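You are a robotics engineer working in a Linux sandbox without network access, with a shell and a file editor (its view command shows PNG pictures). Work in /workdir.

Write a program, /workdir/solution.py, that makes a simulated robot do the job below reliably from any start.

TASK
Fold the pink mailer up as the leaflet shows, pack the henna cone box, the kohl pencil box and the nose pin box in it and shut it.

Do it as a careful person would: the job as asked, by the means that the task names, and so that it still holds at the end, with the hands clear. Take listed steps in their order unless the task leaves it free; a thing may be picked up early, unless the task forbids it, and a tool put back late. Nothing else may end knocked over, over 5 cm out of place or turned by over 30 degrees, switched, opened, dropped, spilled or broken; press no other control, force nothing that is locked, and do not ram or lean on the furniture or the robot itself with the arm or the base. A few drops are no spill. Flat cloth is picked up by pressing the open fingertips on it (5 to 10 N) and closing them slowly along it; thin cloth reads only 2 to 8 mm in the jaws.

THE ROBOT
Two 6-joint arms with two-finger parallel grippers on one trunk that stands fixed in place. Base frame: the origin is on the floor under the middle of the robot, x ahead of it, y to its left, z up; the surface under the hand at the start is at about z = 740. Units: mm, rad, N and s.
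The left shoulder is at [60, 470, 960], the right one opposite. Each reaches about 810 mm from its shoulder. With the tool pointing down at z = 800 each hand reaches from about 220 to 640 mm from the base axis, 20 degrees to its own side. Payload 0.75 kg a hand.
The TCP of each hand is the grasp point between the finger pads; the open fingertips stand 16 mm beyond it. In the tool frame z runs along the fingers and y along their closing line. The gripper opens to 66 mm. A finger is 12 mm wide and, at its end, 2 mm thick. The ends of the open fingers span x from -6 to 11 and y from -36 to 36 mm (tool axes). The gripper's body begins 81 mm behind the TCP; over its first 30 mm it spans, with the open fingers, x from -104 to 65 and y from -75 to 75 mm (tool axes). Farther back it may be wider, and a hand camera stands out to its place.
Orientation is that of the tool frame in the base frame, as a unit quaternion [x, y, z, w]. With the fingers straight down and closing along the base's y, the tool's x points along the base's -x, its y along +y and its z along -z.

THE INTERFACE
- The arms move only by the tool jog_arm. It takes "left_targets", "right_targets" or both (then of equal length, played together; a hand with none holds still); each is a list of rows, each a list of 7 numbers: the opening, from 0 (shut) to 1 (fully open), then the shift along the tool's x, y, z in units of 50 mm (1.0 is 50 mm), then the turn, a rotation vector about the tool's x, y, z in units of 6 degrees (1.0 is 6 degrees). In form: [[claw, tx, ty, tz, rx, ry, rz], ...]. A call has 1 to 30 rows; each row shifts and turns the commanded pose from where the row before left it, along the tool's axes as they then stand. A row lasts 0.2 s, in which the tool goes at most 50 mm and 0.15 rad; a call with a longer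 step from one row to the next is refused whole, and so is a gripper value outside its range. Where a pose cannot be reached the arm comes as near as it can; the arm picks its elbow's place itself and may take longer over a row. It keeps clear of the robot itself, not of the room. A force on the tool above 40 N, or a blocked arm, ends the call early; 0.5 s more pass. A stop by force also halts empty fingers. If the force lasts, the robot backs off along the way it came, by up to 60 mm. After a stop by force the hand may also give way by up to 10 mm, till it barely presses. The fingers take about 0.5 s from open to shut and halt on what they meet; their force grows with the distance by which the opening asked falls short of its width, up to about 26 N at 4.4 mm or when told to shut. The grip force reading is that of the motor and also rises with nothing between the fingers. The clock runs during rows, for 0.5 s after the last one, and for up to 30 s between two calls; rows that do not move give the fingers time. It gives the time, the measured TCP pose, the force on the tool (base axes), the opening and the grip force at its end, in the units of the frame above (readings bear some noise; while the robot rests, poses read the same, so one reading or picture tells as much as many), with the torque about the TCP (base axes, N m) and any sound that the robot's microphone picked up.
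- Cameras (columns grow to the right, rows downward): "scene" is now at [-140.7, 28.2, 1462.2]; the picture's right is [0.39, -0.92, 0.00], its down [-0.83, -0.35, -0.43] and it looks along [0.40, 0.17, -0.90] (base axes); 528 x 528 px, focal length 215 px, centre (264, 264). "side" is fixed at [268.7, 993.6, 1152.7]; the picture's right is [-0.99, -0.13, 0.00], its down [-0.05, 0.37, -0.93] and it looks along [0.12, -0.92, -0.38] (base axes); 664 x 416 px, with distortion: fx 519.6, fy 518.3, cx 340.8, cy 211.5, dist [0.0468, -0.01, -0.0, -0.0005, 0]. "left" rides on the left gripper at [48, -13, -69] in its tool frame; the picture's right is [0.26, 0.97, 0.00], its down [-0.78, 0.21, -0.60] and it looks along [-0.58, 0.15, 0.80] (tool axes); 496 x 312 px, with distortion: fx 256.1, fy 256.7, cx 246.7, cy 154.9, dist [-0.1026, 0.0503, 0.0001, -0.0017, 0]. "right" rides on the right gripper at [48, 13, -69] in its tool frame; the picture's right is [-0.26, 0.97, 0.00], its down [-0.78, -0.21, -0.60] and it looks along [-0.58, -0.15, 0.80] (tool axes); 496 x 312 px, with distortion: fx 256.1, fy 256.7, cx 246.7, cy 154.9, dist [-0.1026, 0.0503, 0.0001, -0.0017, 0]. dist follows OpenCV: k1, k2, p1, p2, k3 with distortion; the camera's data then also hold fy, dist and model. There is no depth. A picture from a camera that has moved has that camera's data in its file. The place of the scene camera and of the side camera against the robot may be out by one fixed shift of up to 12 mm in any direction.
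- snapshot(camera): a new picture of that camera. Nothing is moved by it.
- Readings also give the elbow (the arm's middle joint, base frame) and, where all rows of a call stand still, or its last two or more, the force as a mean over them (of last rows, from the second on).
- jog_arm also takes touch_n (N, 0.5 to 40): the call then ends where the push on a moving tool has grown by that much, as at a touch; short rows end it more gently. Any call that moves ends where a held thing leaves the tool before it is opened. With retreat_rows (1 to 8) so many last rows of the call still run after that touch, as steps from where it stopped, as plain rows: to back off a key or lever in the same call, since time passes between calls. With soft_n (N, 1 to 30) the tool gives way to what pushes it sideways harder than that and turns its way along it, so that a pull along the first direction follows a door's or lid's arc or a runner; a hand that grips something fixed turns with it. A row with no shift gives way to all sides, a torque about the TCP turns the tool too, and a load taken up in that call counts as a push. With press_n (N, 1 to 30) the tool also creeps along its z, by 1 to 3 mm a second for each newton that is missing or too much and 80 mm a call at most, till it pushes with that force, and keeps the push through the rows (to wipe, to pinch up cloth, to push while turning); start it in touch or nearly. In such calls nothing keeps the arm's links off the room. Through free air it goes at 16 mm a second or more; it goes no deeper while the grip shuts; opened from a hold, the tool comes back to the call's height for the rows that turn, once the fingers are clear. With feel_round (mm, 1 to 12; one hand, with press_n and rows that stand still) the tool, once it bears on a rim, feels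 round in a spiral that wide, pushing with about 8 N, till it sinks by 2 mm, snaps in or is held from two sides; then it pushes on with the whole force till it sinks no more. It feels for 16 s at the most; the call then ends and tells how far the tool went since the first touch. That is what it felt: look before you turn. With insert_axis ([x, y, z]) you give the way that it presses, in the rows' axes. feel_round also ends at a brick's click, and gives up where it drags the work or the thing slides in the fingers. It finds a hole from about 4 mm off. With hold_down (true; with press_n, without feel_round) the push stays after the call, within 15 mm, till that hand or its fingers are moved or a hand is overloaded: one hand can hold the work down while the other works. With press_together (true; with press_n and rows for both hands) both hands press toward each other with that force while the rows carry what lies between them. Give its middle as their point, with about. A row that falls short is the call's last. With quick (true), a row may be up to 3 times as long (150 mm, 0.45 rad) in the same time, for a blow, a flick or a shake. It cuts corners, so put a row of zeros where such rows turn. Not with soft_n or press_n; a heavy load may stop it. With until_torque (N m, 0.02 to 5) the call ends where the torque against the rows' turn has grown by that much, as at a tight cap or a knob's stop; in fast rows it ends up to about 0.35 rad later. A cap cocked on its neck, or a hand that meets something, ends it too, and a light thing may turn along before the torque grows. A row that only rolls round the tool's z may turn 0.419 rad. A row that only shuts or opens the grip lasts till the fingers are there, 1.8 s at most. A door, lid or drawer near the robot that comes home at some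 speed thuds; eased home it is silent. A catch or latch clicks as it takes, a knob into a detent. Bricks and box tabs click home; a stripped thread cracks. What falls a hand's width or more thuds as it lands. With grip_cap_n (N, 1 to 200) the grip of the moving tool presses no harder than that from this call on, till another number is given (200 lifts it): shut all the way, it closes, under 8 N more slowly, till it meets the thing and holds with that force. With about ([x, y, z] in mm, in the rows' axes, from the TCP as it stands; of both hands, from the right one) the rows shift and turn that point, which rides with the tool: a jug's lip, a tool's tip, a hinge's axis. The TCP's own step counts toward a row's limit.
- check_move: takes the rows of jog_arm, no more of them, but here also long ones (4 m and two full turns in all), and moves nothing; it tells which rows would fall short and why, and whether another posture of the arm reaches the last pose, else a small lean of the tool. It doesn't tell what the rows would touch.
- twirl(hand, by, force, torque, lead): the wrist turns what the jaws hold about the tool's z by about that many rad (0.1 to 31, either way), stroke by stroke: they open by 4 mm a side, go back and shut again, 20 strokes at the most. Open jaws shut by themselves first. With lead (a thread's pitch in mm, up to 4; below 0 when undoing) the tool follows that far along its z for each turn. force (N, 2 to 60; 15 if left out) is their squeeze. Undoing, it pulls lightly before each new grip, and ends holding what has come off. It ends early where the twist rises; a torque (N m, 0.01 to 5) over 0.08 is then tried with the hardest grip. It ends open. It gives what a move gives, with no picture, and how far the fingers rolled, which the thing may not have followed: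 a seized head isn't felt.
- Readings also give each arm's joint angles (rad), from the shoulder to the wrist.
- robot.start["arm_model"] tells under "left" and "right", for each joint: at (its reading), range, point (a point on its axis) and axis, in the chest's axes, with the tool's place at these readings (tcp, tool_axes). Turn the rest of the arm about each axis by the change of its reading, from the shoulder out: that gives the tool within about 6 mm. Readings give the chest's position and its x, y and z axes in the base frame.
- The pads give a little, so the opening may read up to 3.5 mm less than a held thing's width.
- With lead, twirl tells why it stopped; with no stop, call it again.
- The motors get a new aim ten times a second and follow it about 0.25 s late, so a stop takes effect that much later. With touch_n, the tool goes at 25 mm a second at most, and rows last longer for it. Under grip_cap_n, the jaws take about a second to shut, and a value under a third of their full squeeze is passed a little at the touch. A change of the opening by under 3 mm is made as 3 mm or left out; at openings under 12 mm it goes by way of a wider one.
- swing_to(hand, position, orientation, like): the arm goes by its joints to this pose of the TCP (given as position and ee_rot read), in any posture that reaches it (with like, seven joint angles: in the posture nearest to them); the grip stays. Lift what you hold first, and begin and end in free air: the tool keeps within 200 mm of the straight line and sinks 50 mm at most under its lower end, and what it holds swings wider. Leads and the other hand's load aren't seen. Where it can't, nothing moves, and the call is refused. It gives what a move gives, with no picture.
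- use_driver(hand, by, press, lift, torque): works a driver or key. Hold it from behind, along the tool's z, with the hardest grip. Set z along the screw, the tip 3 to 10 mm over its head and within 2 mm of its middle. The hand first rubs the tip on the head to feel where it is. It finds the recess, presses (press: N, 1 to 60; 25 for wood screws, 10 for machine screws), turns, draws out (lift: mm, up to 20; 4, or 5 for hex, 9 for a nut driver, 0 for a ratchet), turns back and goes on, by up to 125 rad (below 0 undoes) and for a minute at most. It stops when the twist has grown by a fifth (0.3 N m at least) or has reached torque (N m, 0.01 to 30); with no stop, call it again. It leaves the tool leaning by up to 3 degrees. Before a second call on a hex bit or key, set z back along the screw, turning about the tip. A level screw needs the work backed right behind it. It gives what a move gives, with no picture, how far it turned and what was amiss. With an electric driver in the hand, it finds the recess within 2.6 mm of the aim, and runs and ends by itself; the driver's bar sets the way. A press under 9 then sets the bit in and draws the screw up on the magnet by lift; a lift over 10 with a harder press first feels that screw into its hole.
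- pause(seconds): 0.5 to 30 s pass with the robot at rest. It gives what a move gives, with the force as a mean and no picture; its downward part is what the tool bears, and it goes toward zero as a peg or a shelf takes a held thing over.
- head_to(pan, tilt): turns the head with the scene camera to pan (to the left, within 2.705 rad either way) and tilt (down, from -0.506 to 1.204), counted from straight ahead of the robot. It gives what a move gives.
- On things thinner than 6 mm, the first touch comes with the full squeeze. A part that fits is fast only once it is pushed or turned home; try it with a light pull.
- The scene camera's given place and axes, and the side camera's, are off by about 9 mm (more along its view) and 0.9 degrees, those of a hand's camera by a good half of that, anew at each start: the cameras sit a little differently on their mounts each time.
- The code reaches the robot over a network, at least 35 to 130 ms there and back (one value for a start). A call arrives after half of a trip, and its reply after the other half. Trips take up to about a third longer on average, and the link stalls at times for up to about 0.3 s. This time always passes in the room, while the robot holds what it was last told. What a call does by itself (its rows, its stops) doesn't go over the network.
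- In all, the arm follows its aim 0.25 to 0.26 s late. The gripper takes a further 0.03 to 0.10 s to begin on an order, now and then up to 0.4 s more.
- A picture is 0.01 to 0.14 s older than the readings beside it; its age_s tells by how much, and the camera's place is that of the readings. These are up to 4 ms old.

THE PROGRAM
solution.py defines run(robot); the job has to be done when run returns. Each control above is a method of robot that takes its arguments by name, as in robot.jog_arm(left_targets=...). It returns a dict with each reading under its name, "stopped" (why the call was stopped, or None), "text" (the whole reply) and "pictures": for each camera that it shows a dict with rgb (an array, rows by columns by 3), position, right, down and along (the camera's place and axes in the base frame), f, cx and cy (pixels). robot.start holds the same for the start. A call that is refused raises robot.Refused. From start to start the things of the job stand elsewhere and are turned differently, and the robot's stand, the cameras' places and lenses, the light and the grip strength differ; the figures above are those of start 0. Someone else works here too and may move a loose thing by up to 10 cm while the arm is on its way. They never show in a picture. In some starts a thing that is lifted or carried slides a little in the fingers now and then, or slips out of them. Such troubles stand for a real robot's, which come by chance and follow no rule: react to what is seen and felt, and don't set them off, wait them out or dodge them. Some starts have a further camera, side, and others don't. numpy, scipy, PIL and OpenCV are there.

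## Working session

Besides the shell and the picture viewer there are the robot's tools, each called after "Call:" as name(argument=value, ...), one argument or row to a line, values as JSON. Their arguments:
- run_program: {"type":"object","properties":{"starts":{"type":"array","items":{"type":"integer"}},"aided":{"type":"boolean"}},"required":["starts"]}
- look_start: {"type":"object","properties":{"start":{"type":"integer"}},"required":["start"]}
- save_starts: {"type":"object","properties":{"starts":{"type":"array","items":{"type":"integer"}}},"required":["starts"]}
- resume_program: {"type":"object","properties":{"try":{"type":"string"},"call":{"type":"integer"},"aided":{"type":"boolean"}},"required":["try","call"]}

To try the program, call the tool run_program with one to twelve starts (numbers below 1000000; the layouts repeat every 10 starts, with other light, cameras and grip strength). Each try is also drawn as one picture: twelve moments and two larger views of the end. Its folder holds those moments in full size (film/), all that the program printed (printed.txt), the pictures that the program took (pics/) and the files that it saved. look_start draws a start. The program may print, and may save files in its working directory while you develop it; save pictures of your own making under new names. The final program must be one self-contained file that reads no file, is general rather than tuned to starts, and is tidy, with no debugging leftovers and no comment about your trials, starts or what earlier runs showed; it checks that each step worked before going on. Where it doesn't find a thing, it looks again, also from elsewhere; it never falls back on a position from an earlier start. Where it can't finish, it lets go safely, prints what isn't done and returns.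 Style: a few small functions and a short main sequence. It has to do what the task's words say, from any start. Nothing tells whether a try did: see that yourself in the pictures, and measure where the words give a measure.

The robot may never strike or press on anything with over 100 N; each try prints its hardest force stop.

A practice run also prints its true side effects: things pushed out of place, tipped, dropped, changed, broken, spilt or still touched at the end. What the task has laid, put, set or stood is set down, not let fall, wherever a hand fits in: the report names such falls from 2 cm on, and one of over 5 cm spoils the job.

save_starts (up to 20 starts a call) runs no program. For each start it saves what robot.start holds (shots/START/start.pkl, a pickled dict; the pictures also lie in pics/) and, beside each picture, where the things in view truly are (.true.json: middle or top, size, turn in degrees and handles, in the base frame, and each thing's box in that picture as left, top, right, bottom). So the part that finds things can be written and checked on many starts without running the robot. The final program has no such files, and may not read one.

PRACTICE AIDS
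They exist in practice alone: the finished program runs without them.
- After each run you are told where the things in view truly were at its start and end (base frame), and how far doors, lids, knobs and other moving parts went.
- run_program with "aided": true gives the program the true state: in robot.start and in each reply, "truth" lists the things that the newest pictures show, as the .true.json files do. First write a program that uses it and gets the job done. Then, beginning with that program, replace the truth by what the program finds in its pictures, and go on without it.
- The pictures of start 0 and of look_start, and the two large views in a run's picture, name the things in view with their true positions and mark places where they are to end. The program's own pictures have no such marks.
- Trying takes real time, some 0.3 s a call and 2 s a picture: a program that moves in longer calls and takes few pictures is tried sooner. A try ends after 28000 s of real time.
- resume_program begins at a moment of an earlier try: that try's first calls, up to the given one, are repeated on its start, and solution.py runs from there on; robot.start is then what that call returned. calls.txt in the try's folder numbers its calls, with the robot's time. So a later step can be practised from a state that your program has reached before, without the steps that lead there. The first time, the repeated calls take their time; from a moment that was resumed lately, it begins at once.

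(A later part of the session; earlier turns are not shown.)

```bash
cd /workdir && cat solution.py && cat core.py
```

```text
import sys; sys.path.insert(0,'/workdir')
from dev import *
from exp1 import *
def run(robot):
    rig=resume(robot,'046','nudged');L,R=rig.arms
    def close_l(rig): close_side(rig,L);seat(rig,L)
    steps(rig,close_l)
import itertools
import re

import cv2
import numpy as np
from scipy.ndimage import map_coordinates
from scipy.optimize import least_squares
from scipy.spatial.transform import Rotation

TABLE = 740.0
CARD = 3.0
JAW = 66.0
TIP = np.array([3.7, 0.0, 16.0])        # middle of the fingertips in the tool frame
SIDE = {'left': 1, 'right': -1}


class Failed(Exception):
    """A step could not be done."""


class Slipped(Failed):
    """What was held left the fingers, in this row of the move."""


# ---------------------------------------------------------------- geometry

def unit(a):
    return np.asarray(a, float) / np.linalg.norm(a)


def spin(vector):
    return cv2.Rodrigues(np.asarray(vector, float))[0]


def turn(axis, degrees):
    return spin(unit(axis) * np.radians(degrees))


def rotvec(R):
    return Rotation.from_matrix(R).as_rotvec()


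def frame(R=np.eye(3), p=(0, 0, 0)):
    T = np.eye(4)
    T[:3, :3], T[:3, 3] = R, p
    return T


def flat(x, y, yaw, z=TABLE):
    return frame(turn((0, 0, 1), yaw), (x, y, z))


def carry(T, points):
    return np.asarray(points, float) @ T[:3, :3].T + T[:3, 3]


def nudge(T, x):
    """T shifted by x[:3] and turned by x[3:] (mm at an arm of 200 mm)."""
    return frame(spin(x[3:6] / 200) @ T[:3, :3], T[:3, 3] + x[:3])


def squared(columns):
    U, _, V = np.linalg.svd(np.array(columns, float).T)
    return U @ V


def between(A, B, t):
    R = spin(rotvec(B[:3, :3] @ A[:3, :3].T) * t) @ A[:3, :3]
    return frame(R, A[:3, 3] * (1 - t) + B[:3, 3] * t)


def apart(A, B):
    return np.linalg.norm(A[:3, 3] - B[:3, 3]), np.linalg.norm(rotvec(A[:3, :3] @ B[:3, :3].T))


# ---------------------------------------------------------------- arms

class Arm:
    """One arm: its kinematics, its measured faults and the state of its command."""
    JOINTS = [0, 1, 3, 4, 5, 6]
    LAG = np.array([[-2.5, -5.5, -13, -3, -5.5, -2], [2.5, 0, 2.5, 3, 4.5, 2]]) / 1000
    GIVE = np.array([60, 30, 25, 45, 35, 60]) / 1000
    STIFFNESS = np.array([110, 300, 330, 80, 160, 15]) * 1000.0

    def __init__(self, name, start):
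        model, chest = start['arm_model'][name], np.array([0, 0, 960.0])
        self.name, self.side = name, SIDE[name]
        self.zero = np.array(model['at'])[self.JOINTS]
        self.range = np.array(model['range'])[self.JOINTS]
        self.pivots = np.array(model['point'])[self.JOINTS] + chest
        self.axes = np.array([unit(a) for a in np.array(model['axis'])[self.JOINTS]])
        self.rest = frame(squared(model['tool_axes']), model['tcp'] + chest)
        self.offset = np.zeros(6)           # true joint angles less their readings
        self.mount = None                   # the camera in the tool frame
        self.command = self.zero.copy()     # joint angles last commanded
        self.goal = self.zero.copy()        # joint readings last aimed at
        self.sense = np.zeros(6)            # way in which each joint last moved
        self.load = np.zeros(6)             # what is commanded on top, to push
        self.lag = self.LAG.copy()          # how far each joint trails, going back and going on
        self.run = np.zeros(6)              # how far each joint has gone since it last turned back
        self.opening = JAW
        self.read(start)

    def read(self, reply):
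        self.q = np.array(reply[self.name + '_joint angles'])[self.JOINTS]
        self.gap = reply[self.name + '_finger_gap']
        self.force = np.array(reply[self.name + '_wrist_force'])

    def forward(self, q):
        """Tool frame and Jacobian at these joint angles."""
        R, t, axes, pivots = np.eye(3), np.zeros(3), [], []
        for axis, pivot, angle in zip(self.axes, self.pivots, q - self.zero):
            axes.append(R @ axis)
            pivots.append(R @ pivot + t)
            R = R @ spin(axis * angle)
            t = pivots[-1] - R @ pivot
        T = frame(R, t) @ self.rest
        return T, np.vstack([np.cross(axes, T[:3, 3] - pivots).T, 200 * np.transpose(axes)])

    def tool(self, q):
        return self.forward(q + self.offset)[0]

    def tip(self, q=None):
        """True frame of the fingertips."""
        return self.tool(self.q if q is None else q) @ frame(p=TIP)

    def solve(self, tip, q, anew=0):
        """Joint readings near q that bring the fingertips to this frame, or None.

        With anew (1 or -1), the wrist is bent that way, whatever posture q leads to."""
        want, q = tip @ frame(p=-TIP), q + self.offset
        for _ in range(80):
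            T, J = self.forward(q)
            miss = np.r_[want[:3, 3] - T[:3, 3], 200 * rotvec(want[:3, :3] @ T[:3, :3].T)]
            if np.linalg.norm(miss) < 0.02:
                break
            step = np.linalg.solve(J.T @ J + 9 * np.eye(6), J.T @ miss)
            q = q + step * min(1, 0.3 / np.abs(step).max())
        else:
            return None
        if anew:
            if q[4] * anew < 0:
                q = q * [1, 1, 1, 1, -1, 1] + [0, 0, 0, np.pi, 0, np.pi]
            q = (q + np.pi) % (2 * np.pi) - np.pi
        q = q - self.offset
        low = self.range[:, 0] + [0.05, 0.05, 0.25, 0.05, 0.05, 0.05]
        return q if np.all((q > low) & (q < self.range[:, 1] - 0.05)) else None

    def swing(self, tip):
        """Joint readings, one set a row, that lead to this frame by an even turn of all joints."""
        end = self.solve(tip, self.goal, anew=True)
        if end is None:
            raise Failed(f'the {self.name} hand cannot reach {tip[:3, 3].round()}')
        count = int(np.max(np.abs(end - self.goal) / [0.06, 0.06, 0.07, 0.1, 0.1, 0.12])) + 1
        return [self.goal + (end - self.goal) * k / count for k in range(1, count + 1)]

    def follow(self, tip):
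        q = self.solve(tip, self.goal)
        if q is None:
            raise Failed(f'the {self.name} hand cannot reach {tip[:3, 3].round()}')
        return q

    def pressing(self, tip, force, point=None):
        """The frame to aim at so that the fingers, held up at this frame, push with that force."""
        q = self.follow(tip)
        tool, J = self.forward(q + self.offset)
        lever = (tip[:3, 3] if point is None else point) - tool[:3, 3]
        return self.tip(q + J.T @ np.r_[force, np.cross(lever, force) / 200] / self.STIFFNESS)

    def aim(self, q):
        """Command the joints to q, with their friction and sag allowed for; gives the tool's step."""
        step = np.where(np.abs(q - self.goal) > 3e-4, q - self.goal, 0)
        self.run = np.where(step * self.sense < 0, 0, self.run) + np.abs(step)
        self.sense = np.where(step, np.sign(step), self.sense)
        self.goal = self.goal + step
        wrist = carry(self.forward(self.goal)[0], (0, 0, -200)) - self.pivots[1]
        back, on = self.lag - np.outer([1, 0], [0, 8.8e-5 * np.hypot(*wrist[:2]), 0, 0, 0, 0])
        before = self.forward(self.command)[0]
        self.command = self.goal + (on + back) / 2 + self.sense * (on - back) / 2 + self.load
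        return before, self.forward(self.command)[0]

    def rows(self, before, after, count):
        rows = []
        for k in range(count):
            step = np.linalg.inv(between(before, after, k / count)) @ between(before, after, (k + 1) / count)
            rows.append([self.opening / JAW, *step[:3, 3] / 50, *rotvec(step[:3, :3]) / np.radians(6)])
        return np.array(rows).tolist()

    def learn(self):
        """After a move through free air, take what the joints lack of their goal as lag."""
        for lag, sense in zip(self.lag, (-1, 1)):
            lag += 0.25 * np.clip(self.goal - self.q, -0.006, 0.006) * (self.sense == sense) * (self.run > 0.02)
        self.run[:] = 0

    def trim(self):
        """Set the command to make up for what the joints lack of their goal."""
        miss = self.goal - self.q
        self.load = self.load + np.where(miss * self.sense > 0, miss, 0)
        self.sense = np.where(np.abs(miss) > 0.002, np.sign(miss), self.sense)

    def lose_command(self):
        """After a stop, the command lies where the arm has got to."""
        self.command, self.goal, self.sense = self.q.copy(), self.q.copy(), np.zeros(6)


class Rig:
    """The robot with its two arms."""
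    carrying = False

    def __init__(self, robot):
        self.robot = robot
        self.left, self.right = self.arms = [Arm(name, robot.start) for name in SIDE]
        self.heard = ''

    def jog(self, rows, **options):
        self.reply = self.robot.jog_arm(**{arm.name + '_targets': r for arm, r in rows.items()}, **options)
        for arm in self.arms:
            arm.read(self.reply)
        self.heard += ' '.join(line for line in self.reply['text'].splitlines() if 'click' in line)
        return self.reply['stopped']

    def play(self, rows, **options):
        count = max(len(r) for r in rows.values())
        for arm in rows:
            rows[arm] = rows[arm] + [[arm.opening / JAW] + [0] * 6] * (count - len(rows[arm]))
        for k in range(0, count, 30):
            stopped = self.jog({arm: r[k:k + 30] for arm, r in rows.items()}, **options)
            short = [arm for arm in rows if f'{arm.name} hand out of reach' in self.reply['text']]
            for arm in rows if short else ():
                arm.lose_command()
            if stopped:
                self.recover({arm: arm.goal for arm in self.arms if arm not in rows})
            if 'held thing left' in (stopped or ''):
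                raise Slipped(k + int(re.search(r'row (\d+)', stopped + ' row 30')[1]))
            if stopped or short:
                raise Failed(f"a move was cut short: {stopped or 'out of reach'}")

    def recover(self, goals):
        """A stop leaves both commands where the arms are; a hand that was at rest takes up its own again."""
        for attempt in range(4):
            rows = {}
            for arm in self.arms:
                arm.lose_command()
            if not goals or attempt == 3:
                return
            self.step(rows, goals, pace=8)
            if not self.jog(rows):
                return

    def step(self, rows, goals, pace=48):
        """Add the rows that take the arms to these joint angles together, by pace mm a row at most."""
        steps = {arm: arm.aim(q) for arm, q in goals.items()}
        count = int(max(max(length / pace, angle / 0.14) for length, angle in (apart(*s) for s in steps.values()))) + 1
        for arm, step in steps.items():
            rows.setdefault(arm, []).extend(arm.rows(*step, count))

    def move(self, ways, pace=30, free=True, exact=False, loaded=False):
        """Take the arms through their lists of fingertip frames together, by pace mm a row.

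        A frame may come paired with the opening that the fingers take on the way to it."""
        rows, ends, here = {}, [], {arm: arm.tip(arm.goal) for arm in ways}
        for arm in () if loaded else ways:
            arm.load = np.zeros(6)
        for k in range(max(len(way) for way in ways.values())):
            there = {arm: way[min(k, len(way) - 1)] for arm, way in ways.items()}
            for arm in ways:
                if isinstance(there[arm], tuple):
                    there[arm], arm.opening = there[arm]
            spans = [apart(here[arm], there[arm]) for arm in ways]
            count = int(max(max(length / pace, angle / min(0.1, pace / 100)) for length, angle in spans)) + 1
            for t in np.arange(1, count + 1) / count:
                self.step(rows, {arm: arm.follow(between(here[arm], there[arm], t)) for arm in ways}, min(48, 1.5 * pace))
            here = there
            ends.append(len(rows[arm]))
        try:
            self.play(rows)
        except Slipped as slip:
            print('slip', slip)
            if self.carrying:
                raise
            done = min(int(np.searchsorted(ends, slip.args[0])), len(ends) - 1)
            return self.move({arm: way[min(done, len(way) - 1):] for arm, way in ways.items()}, pace, False, exact, loaded)
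        for arm in ways if free else ():
            arm.learn()
        for _ in range(2 if exact else 0):
            off, rows = [arm for arm in ways if apart(arm.tip(), here[arm])[0] > 1.2], {}
            for arm in off:
                arm.trim()
                self.step(rows, {arm: arm.goal})
            if off:
                self.play(rows)

    def push(self, arm, way, pace=8, stride=2, settle=0):
        """Move against springy card, making up on the way for what the joints give under its load."""
        for part in [way[k:k + stride] for k in range(0, len(way), stride)] + [way[-1:]] * settle:
            self.move({arm: part}, pace, free=False, loaded=True)
            arm.load = np.clip(arm.load + arm.goal - arm.q, -arm.GIVE, arm.GIVE)

    def jump(self, arm, tip, wrist=1):
        """Swing the arm to this frame; its command is then known exactly."""
        q = arm.solve(tip, arm.goal, anew=wrist)
        tool = arm.forward(q)[0]
        arm.read(self.robot.swing_to(hand=arm.name, position=tool[:3, 3].tolist(), like=np.insert(q, 2, 0).tolist(),
                                     orientation=Rotation.from_matrix(tool[:3, :3]).as_quat().tolist()))
        arm.lose_command()
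        arm.command, arm.load = q, np.zeros(6)

    def swing(self, tips):
        """Take each arm to its frame through free air, by its joints."""
        rows = {}
        for arm, tip in tips.items():
            for q in arm.swing(tip):
                self.step(rows, {arm: q})
        self.play(rows)
        for arm in tips:
            arm.learn()

    def grip(self, openings, rows=4, **options):
        for arm, opening in openings.items():
            arm.opening = opening
        self.play({arm: [[arm.opening / JAW] + [0] * 6] * rows for arm in openings}, **options)

    def look(self, camera):
        return Picture(self.robot.snapshot(camera=camera)['pictures'][camera])


def hand(p, point=(0, 0, -1), camera=(-1, 0, 0)):
    """Fingertip frame at p, pointing that way, with the camera towards that side."""
    z = unit(point)
    y = unit(np.cross(z, camera))
    return frame(np.array([np.cross(y, z), y, z]).T, p)


# ---------------------------------------------------------------- pictures

class Picture:
    def __init__(self, data):
        self.data = data
        self.rgb = data['rgb'].astype(np.float32)
        self.place = frame(squared([data['right'], data['down'], data['along']]), data['position'])
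        self.light = self.rgb.mean(2)
        self.pink = self.rgb @ np.float32([1, -1.6, 0.6]) / (self.rgb.sum(2) + 30)

    def pixels(self, camera, points):
        """Where points show in the picture, for a camera in that frame; NaN out of view."""
        seen = (np.asarray(points, float) - camera[:3, 3]) @ camera[:3, :3]
        xy = seen[..., :2] / np.maximum(seen[..., 2:], 1e-3)
        xy[np.linalg.norm(xy, axis=-1) > 2.2] = np.nan
        x, y, d = xy[..., 0], xy[..., 1], self.data
        k1, k2, p1, p2, k3 = d.get('dist', np.zeros(5))
        r2 = x * x + y * y
        s = 1 + r2 * (k1 + r2 * (k2 + r2 * k3))
        return np.stack([d['f'] * (x * s + 2 * p1 * x * y + p2 * (r2 + 2 * x * x)) + d['cx'],
                         d.get('fy', d['f']) * (y * s + p1 * (r2 + 2 * y * y) + 2 * p2 * x * y) + d['cy']], -1)

    def normals(self, camera, points, along, outward):
        """Pixels of edge points, and the picture's directions across the edges, outwards."""
        at = self.pixels(camera, points)
        tangent = self.pixels(camera, points + 0.5 * along) - at
        normal = tangent[:, ::-1] * [1, -1] / (np.linalg.norm(tangent, axis=1, keepdims=True) + 1e-9)
        return at, normal * np.sign(((self.pixels(camera, points + outward) - at) * normal).sum(1))[:, None]


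def sample(image, pixels):
    at = np.nan_to_num(pixels, nan=-9) - 0.5
    return map_coordinates(image, [at[..., 1], at[..., 0]], order=1, cval=np.nan)


def steps_across(image, at, normal, reach, width, valid=None):
    """Place and size of the largest fall of the image along each normal."""
    t = np.arange(-reach - width, reach + width + 0.01, 0.5)
    line, k = at[:, None] + t[:, None] * normal[:, None], int(4 * width)
    values = sample(image, line)
    if valid is not None:
        values[~(sample(valid, line) > 0.5)] = np.nan
    fall = np.nan_to_num(values[:, :-k] - values[:, k:])
    best, size = fall.argmax(1), fall.max(1)
    weight = np.clip(fall - 0.6 * size[:, None], 0, None) * (np.abs(np.arange(fall.shape[1]) - best[:, None]) <= k)
    shift = (weight * t[k // 2:-k // 2]).sum(1) / (weight.sum(1) + 1e-9)
    return at + shift[:, None] * normal, np.where((best > 0) & (best < fall.shape[1] - 1), size, 0)


def finger_edges(gap):
    """Points, directions and outward sides of the fingers' outline, in the tool frame."""
    edges = []
    for s in (1, -1):
        for d in np.linspace(3, 38, 12):
            far, near = np.array([-0.358, s * 0.098, -1]), np.array([0.208, s * 0.416, -1])
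            edges.append([(-0.88, s * gap / 2, 16) + d * far, far, (-3, 0, 0)])
            edges.append([(8.71, s * (gap / 2 + 2.71), 16) + d * near, near, (0, 3 * s, 0)])
        edges += [[(x, s * gap / 2, 16), (1, 0, 0), (0, 0, 3)] for x in np.linspace(1, 6.7, 6)]
    return np.array(edges, float).transpose(1, 0, 2)


def find_mount(pictures, nominal, gap):
    """The camera's frame on the hand, from the outline of the open fingers."""
    picture, edges = pictures[0], finger_edges(gap)
    dark = -np.max([p.light for p in pictures], axis=0)
    soft = cv2.GaussianBlur(np.clip(dark, -110, -60), (0, 0), 2)
    shifts = np.array(list(itertools.product(np.arange(-15, 15.1, 1.5), repeat=3)))
    at, normal = picture.pixels(nominal, edges[0] - shifts[:, None]), picture.normals(nominal, *edges)[1]
    score = np.nansum(sample(soft, at - 4 * normal) - sample(soft, at + 4 * normal), axis=1)
    x = np.r_[shifts[score.argmax()], 0, 0, 0]
    for reach in (8, 4, 2, 2):
        at, normal = picture.normals(nudge(nominal, x), *edges)
        found, size = steps_across(dark, at, normal, reach, 1.5)
        x = least_squares(lambda x: np.r_[
            ((picture.pixels(nudge(nominal, x), edges[0]) - found) * normal).sum(1)[size > 30] / 0.3,
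            x[:3] / 5, x[3:] / 1.2], x, loss='soft_l1').x
    return nudge(nominal, x)


# ---------------------------------------------------------------- the flat blank

HALF_OUTLINE = np.array([
    (285, 0), (285, 67.6), (278.9, 75.3), (269.7, 81.9), (229, 82.3), (229, 87.5), (222, 88), (203.7, 140.6),
    (170.6, 140.8), (164.6, 138.6), (143.3, 123.3), (128.2, 106.9), (123.1, 91.7), (117.7, 94.8), (116, 122.5),
    (101.9, 147.7), (60, 147.7), (58.1, 146), (58.1, 161), (54.1, 163), (51, 230), (40, 230), (38, 232.5),
    (21, 232.5), (19, 230), (-19, 230), (-21, 232.5), (-38, 232.5), (-40, 230), (-51, 230), (-54.1, 163),
    (-58.1, 161), (-58.1, 146), (-60, 147.7), (-101.9, 147.7), (-116, 122.5), (-117.7, 94.8), (-119.6, 94),
    (-119.6, 10), (-110, 5)])
OUTLINE = np.r_[HALF_OUTLINE, HALF_OUTLINE[:0:-1] * [1, -1]]


def outline_edges(polygon, spacing=5):
    edges = []
    for a, b in zip(polygon, np.roll(polygon, -1, 0)):
        count, d = int(np.linalg.norm(b - a) / spacing), unit(b - a)
        if count > 1 and min(abs(a[1]), abs(b[1])) < 232:
            edges += [[(*(a + (b - a) * k / count), CARD), (*d, 0), (d[1], -d[0], 0)] for k in range(1, count)]
    return np.array(edges).transpose(1, 0, 2)


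def plan_view(picture, camera, image, z, step=4):
    """The image as seen from above on the level z, and the place of each of its cells."""
    x, y = np.meshgrid(np.arange(100, 800, step), np.arange(-620, 680, step), indexing='ij')
    places = np.stack([x, y, np.full(x.shape, z)], -1).astype(float)
    return sample(image, picture.pixels(camera, places)), places


def spot_blank(picture):
    """Rough frame of the flat blank in a picture of the scene camera."""
    red, green, blue = picture.rgb.transpose(2, 0, 1)
    bare = np.nanmedian(plan_view(picture, picture.place, np.where(picture.light > 120, picture.pink, np.nan), TABLE)[0])
    pink = (picture.pink > bare + 0.03) & (blue > 0.5 * red) & (green > 0.45 * red) & (picture.light > 80)
    evidence = np.where(pink, 1, np.where(picture.light > 110, -1, 0)).astype(np.float32)
    view, places = plan_view(picture, picture.place, evidence, TABLE + CARD)
    view, best = np.nan_to_num(view), (0, None)
    for yaw in range(-180, 180, 3):
        shape = np.zeros((161, 161), np.float32)
        corners = OUTLINE @ turn((0, 0, 1), yaw)[:2, :2].T / 4 + 80
        cv2.fillPoly(shape, [np.round(corners[:, ::-1]).astype(np.int32)], 1)
        score = cv2.filter2D(view, -1, shape, borderType=cv2.BORDER_CONSTANT) / shape.sum()
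        if score.max() > best[0]:
            best = score.max(), flat(*places.reshape(-1, 3)[score.argmax(), :2], yaw)
    return best[1] if best[0] > 0.45 else None


def blank_edges(picture, camera, reach):
    """Points of the blank's outline, their pixels and normals, for a camera in the blank's frame."""
    points, along, outward = outline_edges(OUTLINE)
    points[((camera[:3, 3] - points) * outward).sum(1) > 0, 2] = CARD / 2
    at, normal = picture.normals(camera, points, along, outward)
    lit = cv2.blur(picture.rgb.max(2), (5, 5)) > 0.4 * np.percentile(picture.rgb.max(2), 80)
    found, size = steps_across(picture.pink, at, normal, reach, 2, lit.astype(np.float32))
    good = size > 0.04
    return points[good], found[good], normal[good]


def misses(picture, camera, points, found, normal):
    return np.nan_to_num(((picture.pixels(camera, points) - found) * normal).sum(1))


def fit_view(picture, camera):
    """Edges of the blank in a hand's picture, starting from a rough camera frame."""
    best = None
    for first in (36, 24, 14):
        fitted = camera
        for reach in (first, 14, 8, 5, 3):
            edges = blank_edges(picture, fitted, reach)
            x = least_squares(lambda x: np.r_[misses(picture, nudge(fitted, x), *edges), 0.05 * x],
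                              np.zeros(6), loss='cauchy', f_scale=reach / 5, max_nfev=15).x
            fitted = nudge(fitted, x)
        close = np.abs(misses(picture, fitted, *edges)) < 0.7
        if best is None or close.sum() > len(best[0]):
            best = [e[close] for e in edges]
    return best


def calibrate(views, blank):
    """Fit the blank's frame and the joint offsets of both arms to (arm, joints, picture) views."""
    edges = [fit_view(picture, np.linalg.inv(blank) @ arm.tool(q) @ arm.mount) for arm, q, picture in views]
    arms = list(dict.fromkeys(view[0] for view in views))

    def placed(x):
        return nudge(blank, np.r_[x[:2], 0, 0, 0, x[2]])

    def residuals(x):
        own, out = dict(zip(arms, x[3:].reshape(-1, 12))), [x[:3] / 20]
        for (arm, q, picture), seen in zip(views, edges):
            tool = arm.forward(q + own[arm][:6] / 200)[0]
            camera = np.linalg.inv(placed(x)) @ tool @ nudge(arm.mount, own[arm][6:])
            out.append(misses(picture, camera, *seen) / 3)
        return np.concatenate(out + [own[arm] / [3, 3, 3, 8, 8, 8, 0.4, 0.4, 0.4, 1, 1, 1] for arm in arms])

    fit = least_squares(residuals, np.zeros(3 + 12 * len(arms)), loss='soft_l1', f_scale=0.5, max_nfev=30)
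    for arm, own in zip(arms, fit.x[3:].reshape(-1, 12)):
        arm.offset, arm.mount = own[:6] / 200, nudge(arm.mount, own[6:])
    return placed(fit.x)


def park(rig, arm):
    return hand((330, arm.side * 330, 980), camera=(-1, 0, 0))


def reachable(arm, tip):
    """The frame, drawn in towards the shoulder as far as is needed."""
    inward = unit([60 - tip[0, 3], 470 * arm.side - tip[1, 3], 0])
    for shift in range(0, 300, 15):
        moved = frame(tip[:3, :3], tip[:3, 3] + shift * inward)
        if arm.solve(moved, arm.goal, anew=True) is not None:
            return moved
    raise Failed('no view of the mailer is within reach')


def survey(rig):
    """Find the flat blank, and calibrate both arms and their cameras on it."""
    for arm in rig.arms:
        rig.jump(arm, park(rig, arm))
    rig.robot.head_to(pan=0.0, tilt=1.0)
    blank = spot_blank(rig.look('scene'))
    if blank is None:
        raise Failed('the mailer is not to be seen')
    views = []
    for arm in rig.arms:
        s, own = arm.side, []
        for p, point, camera in (((70, 90 * s, 210), (-0.3, -0.2 * s, -1), (-1, 0, 0)),
                                 ((-20, 170 * s, 130), (0, -1.0 * s, -1), (-1, 0, 0)),
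                                 ((30, 130 * s, 110), (0.4, -0.8 * s, -1), (0, 0, 1)),
                                 ((20, 120 * s, 110), (0, 0, -1), (-0.3, s, 0)),
                                 ((0, 100 * s, 140), (0.4, 0, -1), (-1, 0, 0))):
            tip = hand(carry(blank, p), point, camera)
            rig.swing({arm: reachable(arm, tip)})
            picture = rig.look(arm.name)
            own.append((arm, arm.q, picture))
        mounts = [np.linalg.inv(arm.tool(q)) @ picture.place for _, q, picture in own]
        nominal = frame(squared(np.mean(mounts, 0)[:3, :3].T), np.mean(mounts, 0)[:3, 3])
        arm.mount = find_mount([view[2] for view in own], nominal, JAW)
        views += own
        rig.swing({arm: park(rig, arm)})
    return calibrate(views, blank)


# ---------------------------------------------------------------- the mailer as it folds

def mailer_panels():
    """Name: (parent, point on the hinge, axis, outline on the flat blank)."""
    def strip(u0, u1, v):
        return [(u0, -v), (u1, -v), (u1, v), (u0, v)]
    panels = {'base': (None, (0, 0), (1, 0), strip(-56.5, 56.5, 98.3)),
              'front': ('base', (-56.5, 0), (0, 1), strip(-119.6, -56.5, 94.9)),
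              'back': ('base', (56.5, 0), (0, -1), strip(56.5, 119.6, 94.9)),
              'lid': ('back', (119.6, 0), (0, -1), strip(119.6, 229.2, 87.5)),
              'flap': ('lid', (229.2, 0), (0, -1), [(229.2, -82.3), (269.7, -81.9), (285, -67.6), (285, 67.6),
                                                    (269.7, 81.9), (229.2, 82.3)])}
    ear = np.array([(60, 94.9), (117.7, 94.9), (116, 122.5), (101.9, 147.7), (60, 147.7)])
    for name, parent, v, outline in (
            ('outer', 'base', 98.3, [(-58.1, 98.3), (58.1, 98.3), (58.1, 161.4), (-58.1, 161.4)]),
            ('top', 'outer', 161.4, [(-55, 161.4), (55, 161.4), (54, 168), (-54, 168)]),
            ('inner', 'top', 168, [(-54, 168), (54, 168), (51, 230.2), (-51, 230.2)]),
            ('front ear', 'front', 94.9, (ear * [-1, 1])[::-1]), ('back ear', 'back', 94.9, ear),
            ('wing', 'lid', 86.9, [(123.1, 86.9), (222, 86.9), (203.7, 140.6), (170.6, 140.8), (143.3, 123.3),
                                   (128.2, 106.9)])):
        for s in (1, -1):
            panels[name, s] = (parent if parent in panels else (parent, s), (0, s * v), (s, 0),
                               (np.array(outline) * [1, s])[::s])
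    return panels


PANELS = mailer_panels()


def folded(name, angles):
    """The frame that takes a panel from the flat blank to its place at these hinge angles."""
    parent, pivot, axis, _ = PANELS[name]
    if parent is None:
        return np.eye(4)
    R, pivot = turn((*axis, 0), angles.get(name, 0)), np.array([*pivot, CARD / 2])
    return folded(parent, angles) @ frame(R, pivot - R @ pivot)
```

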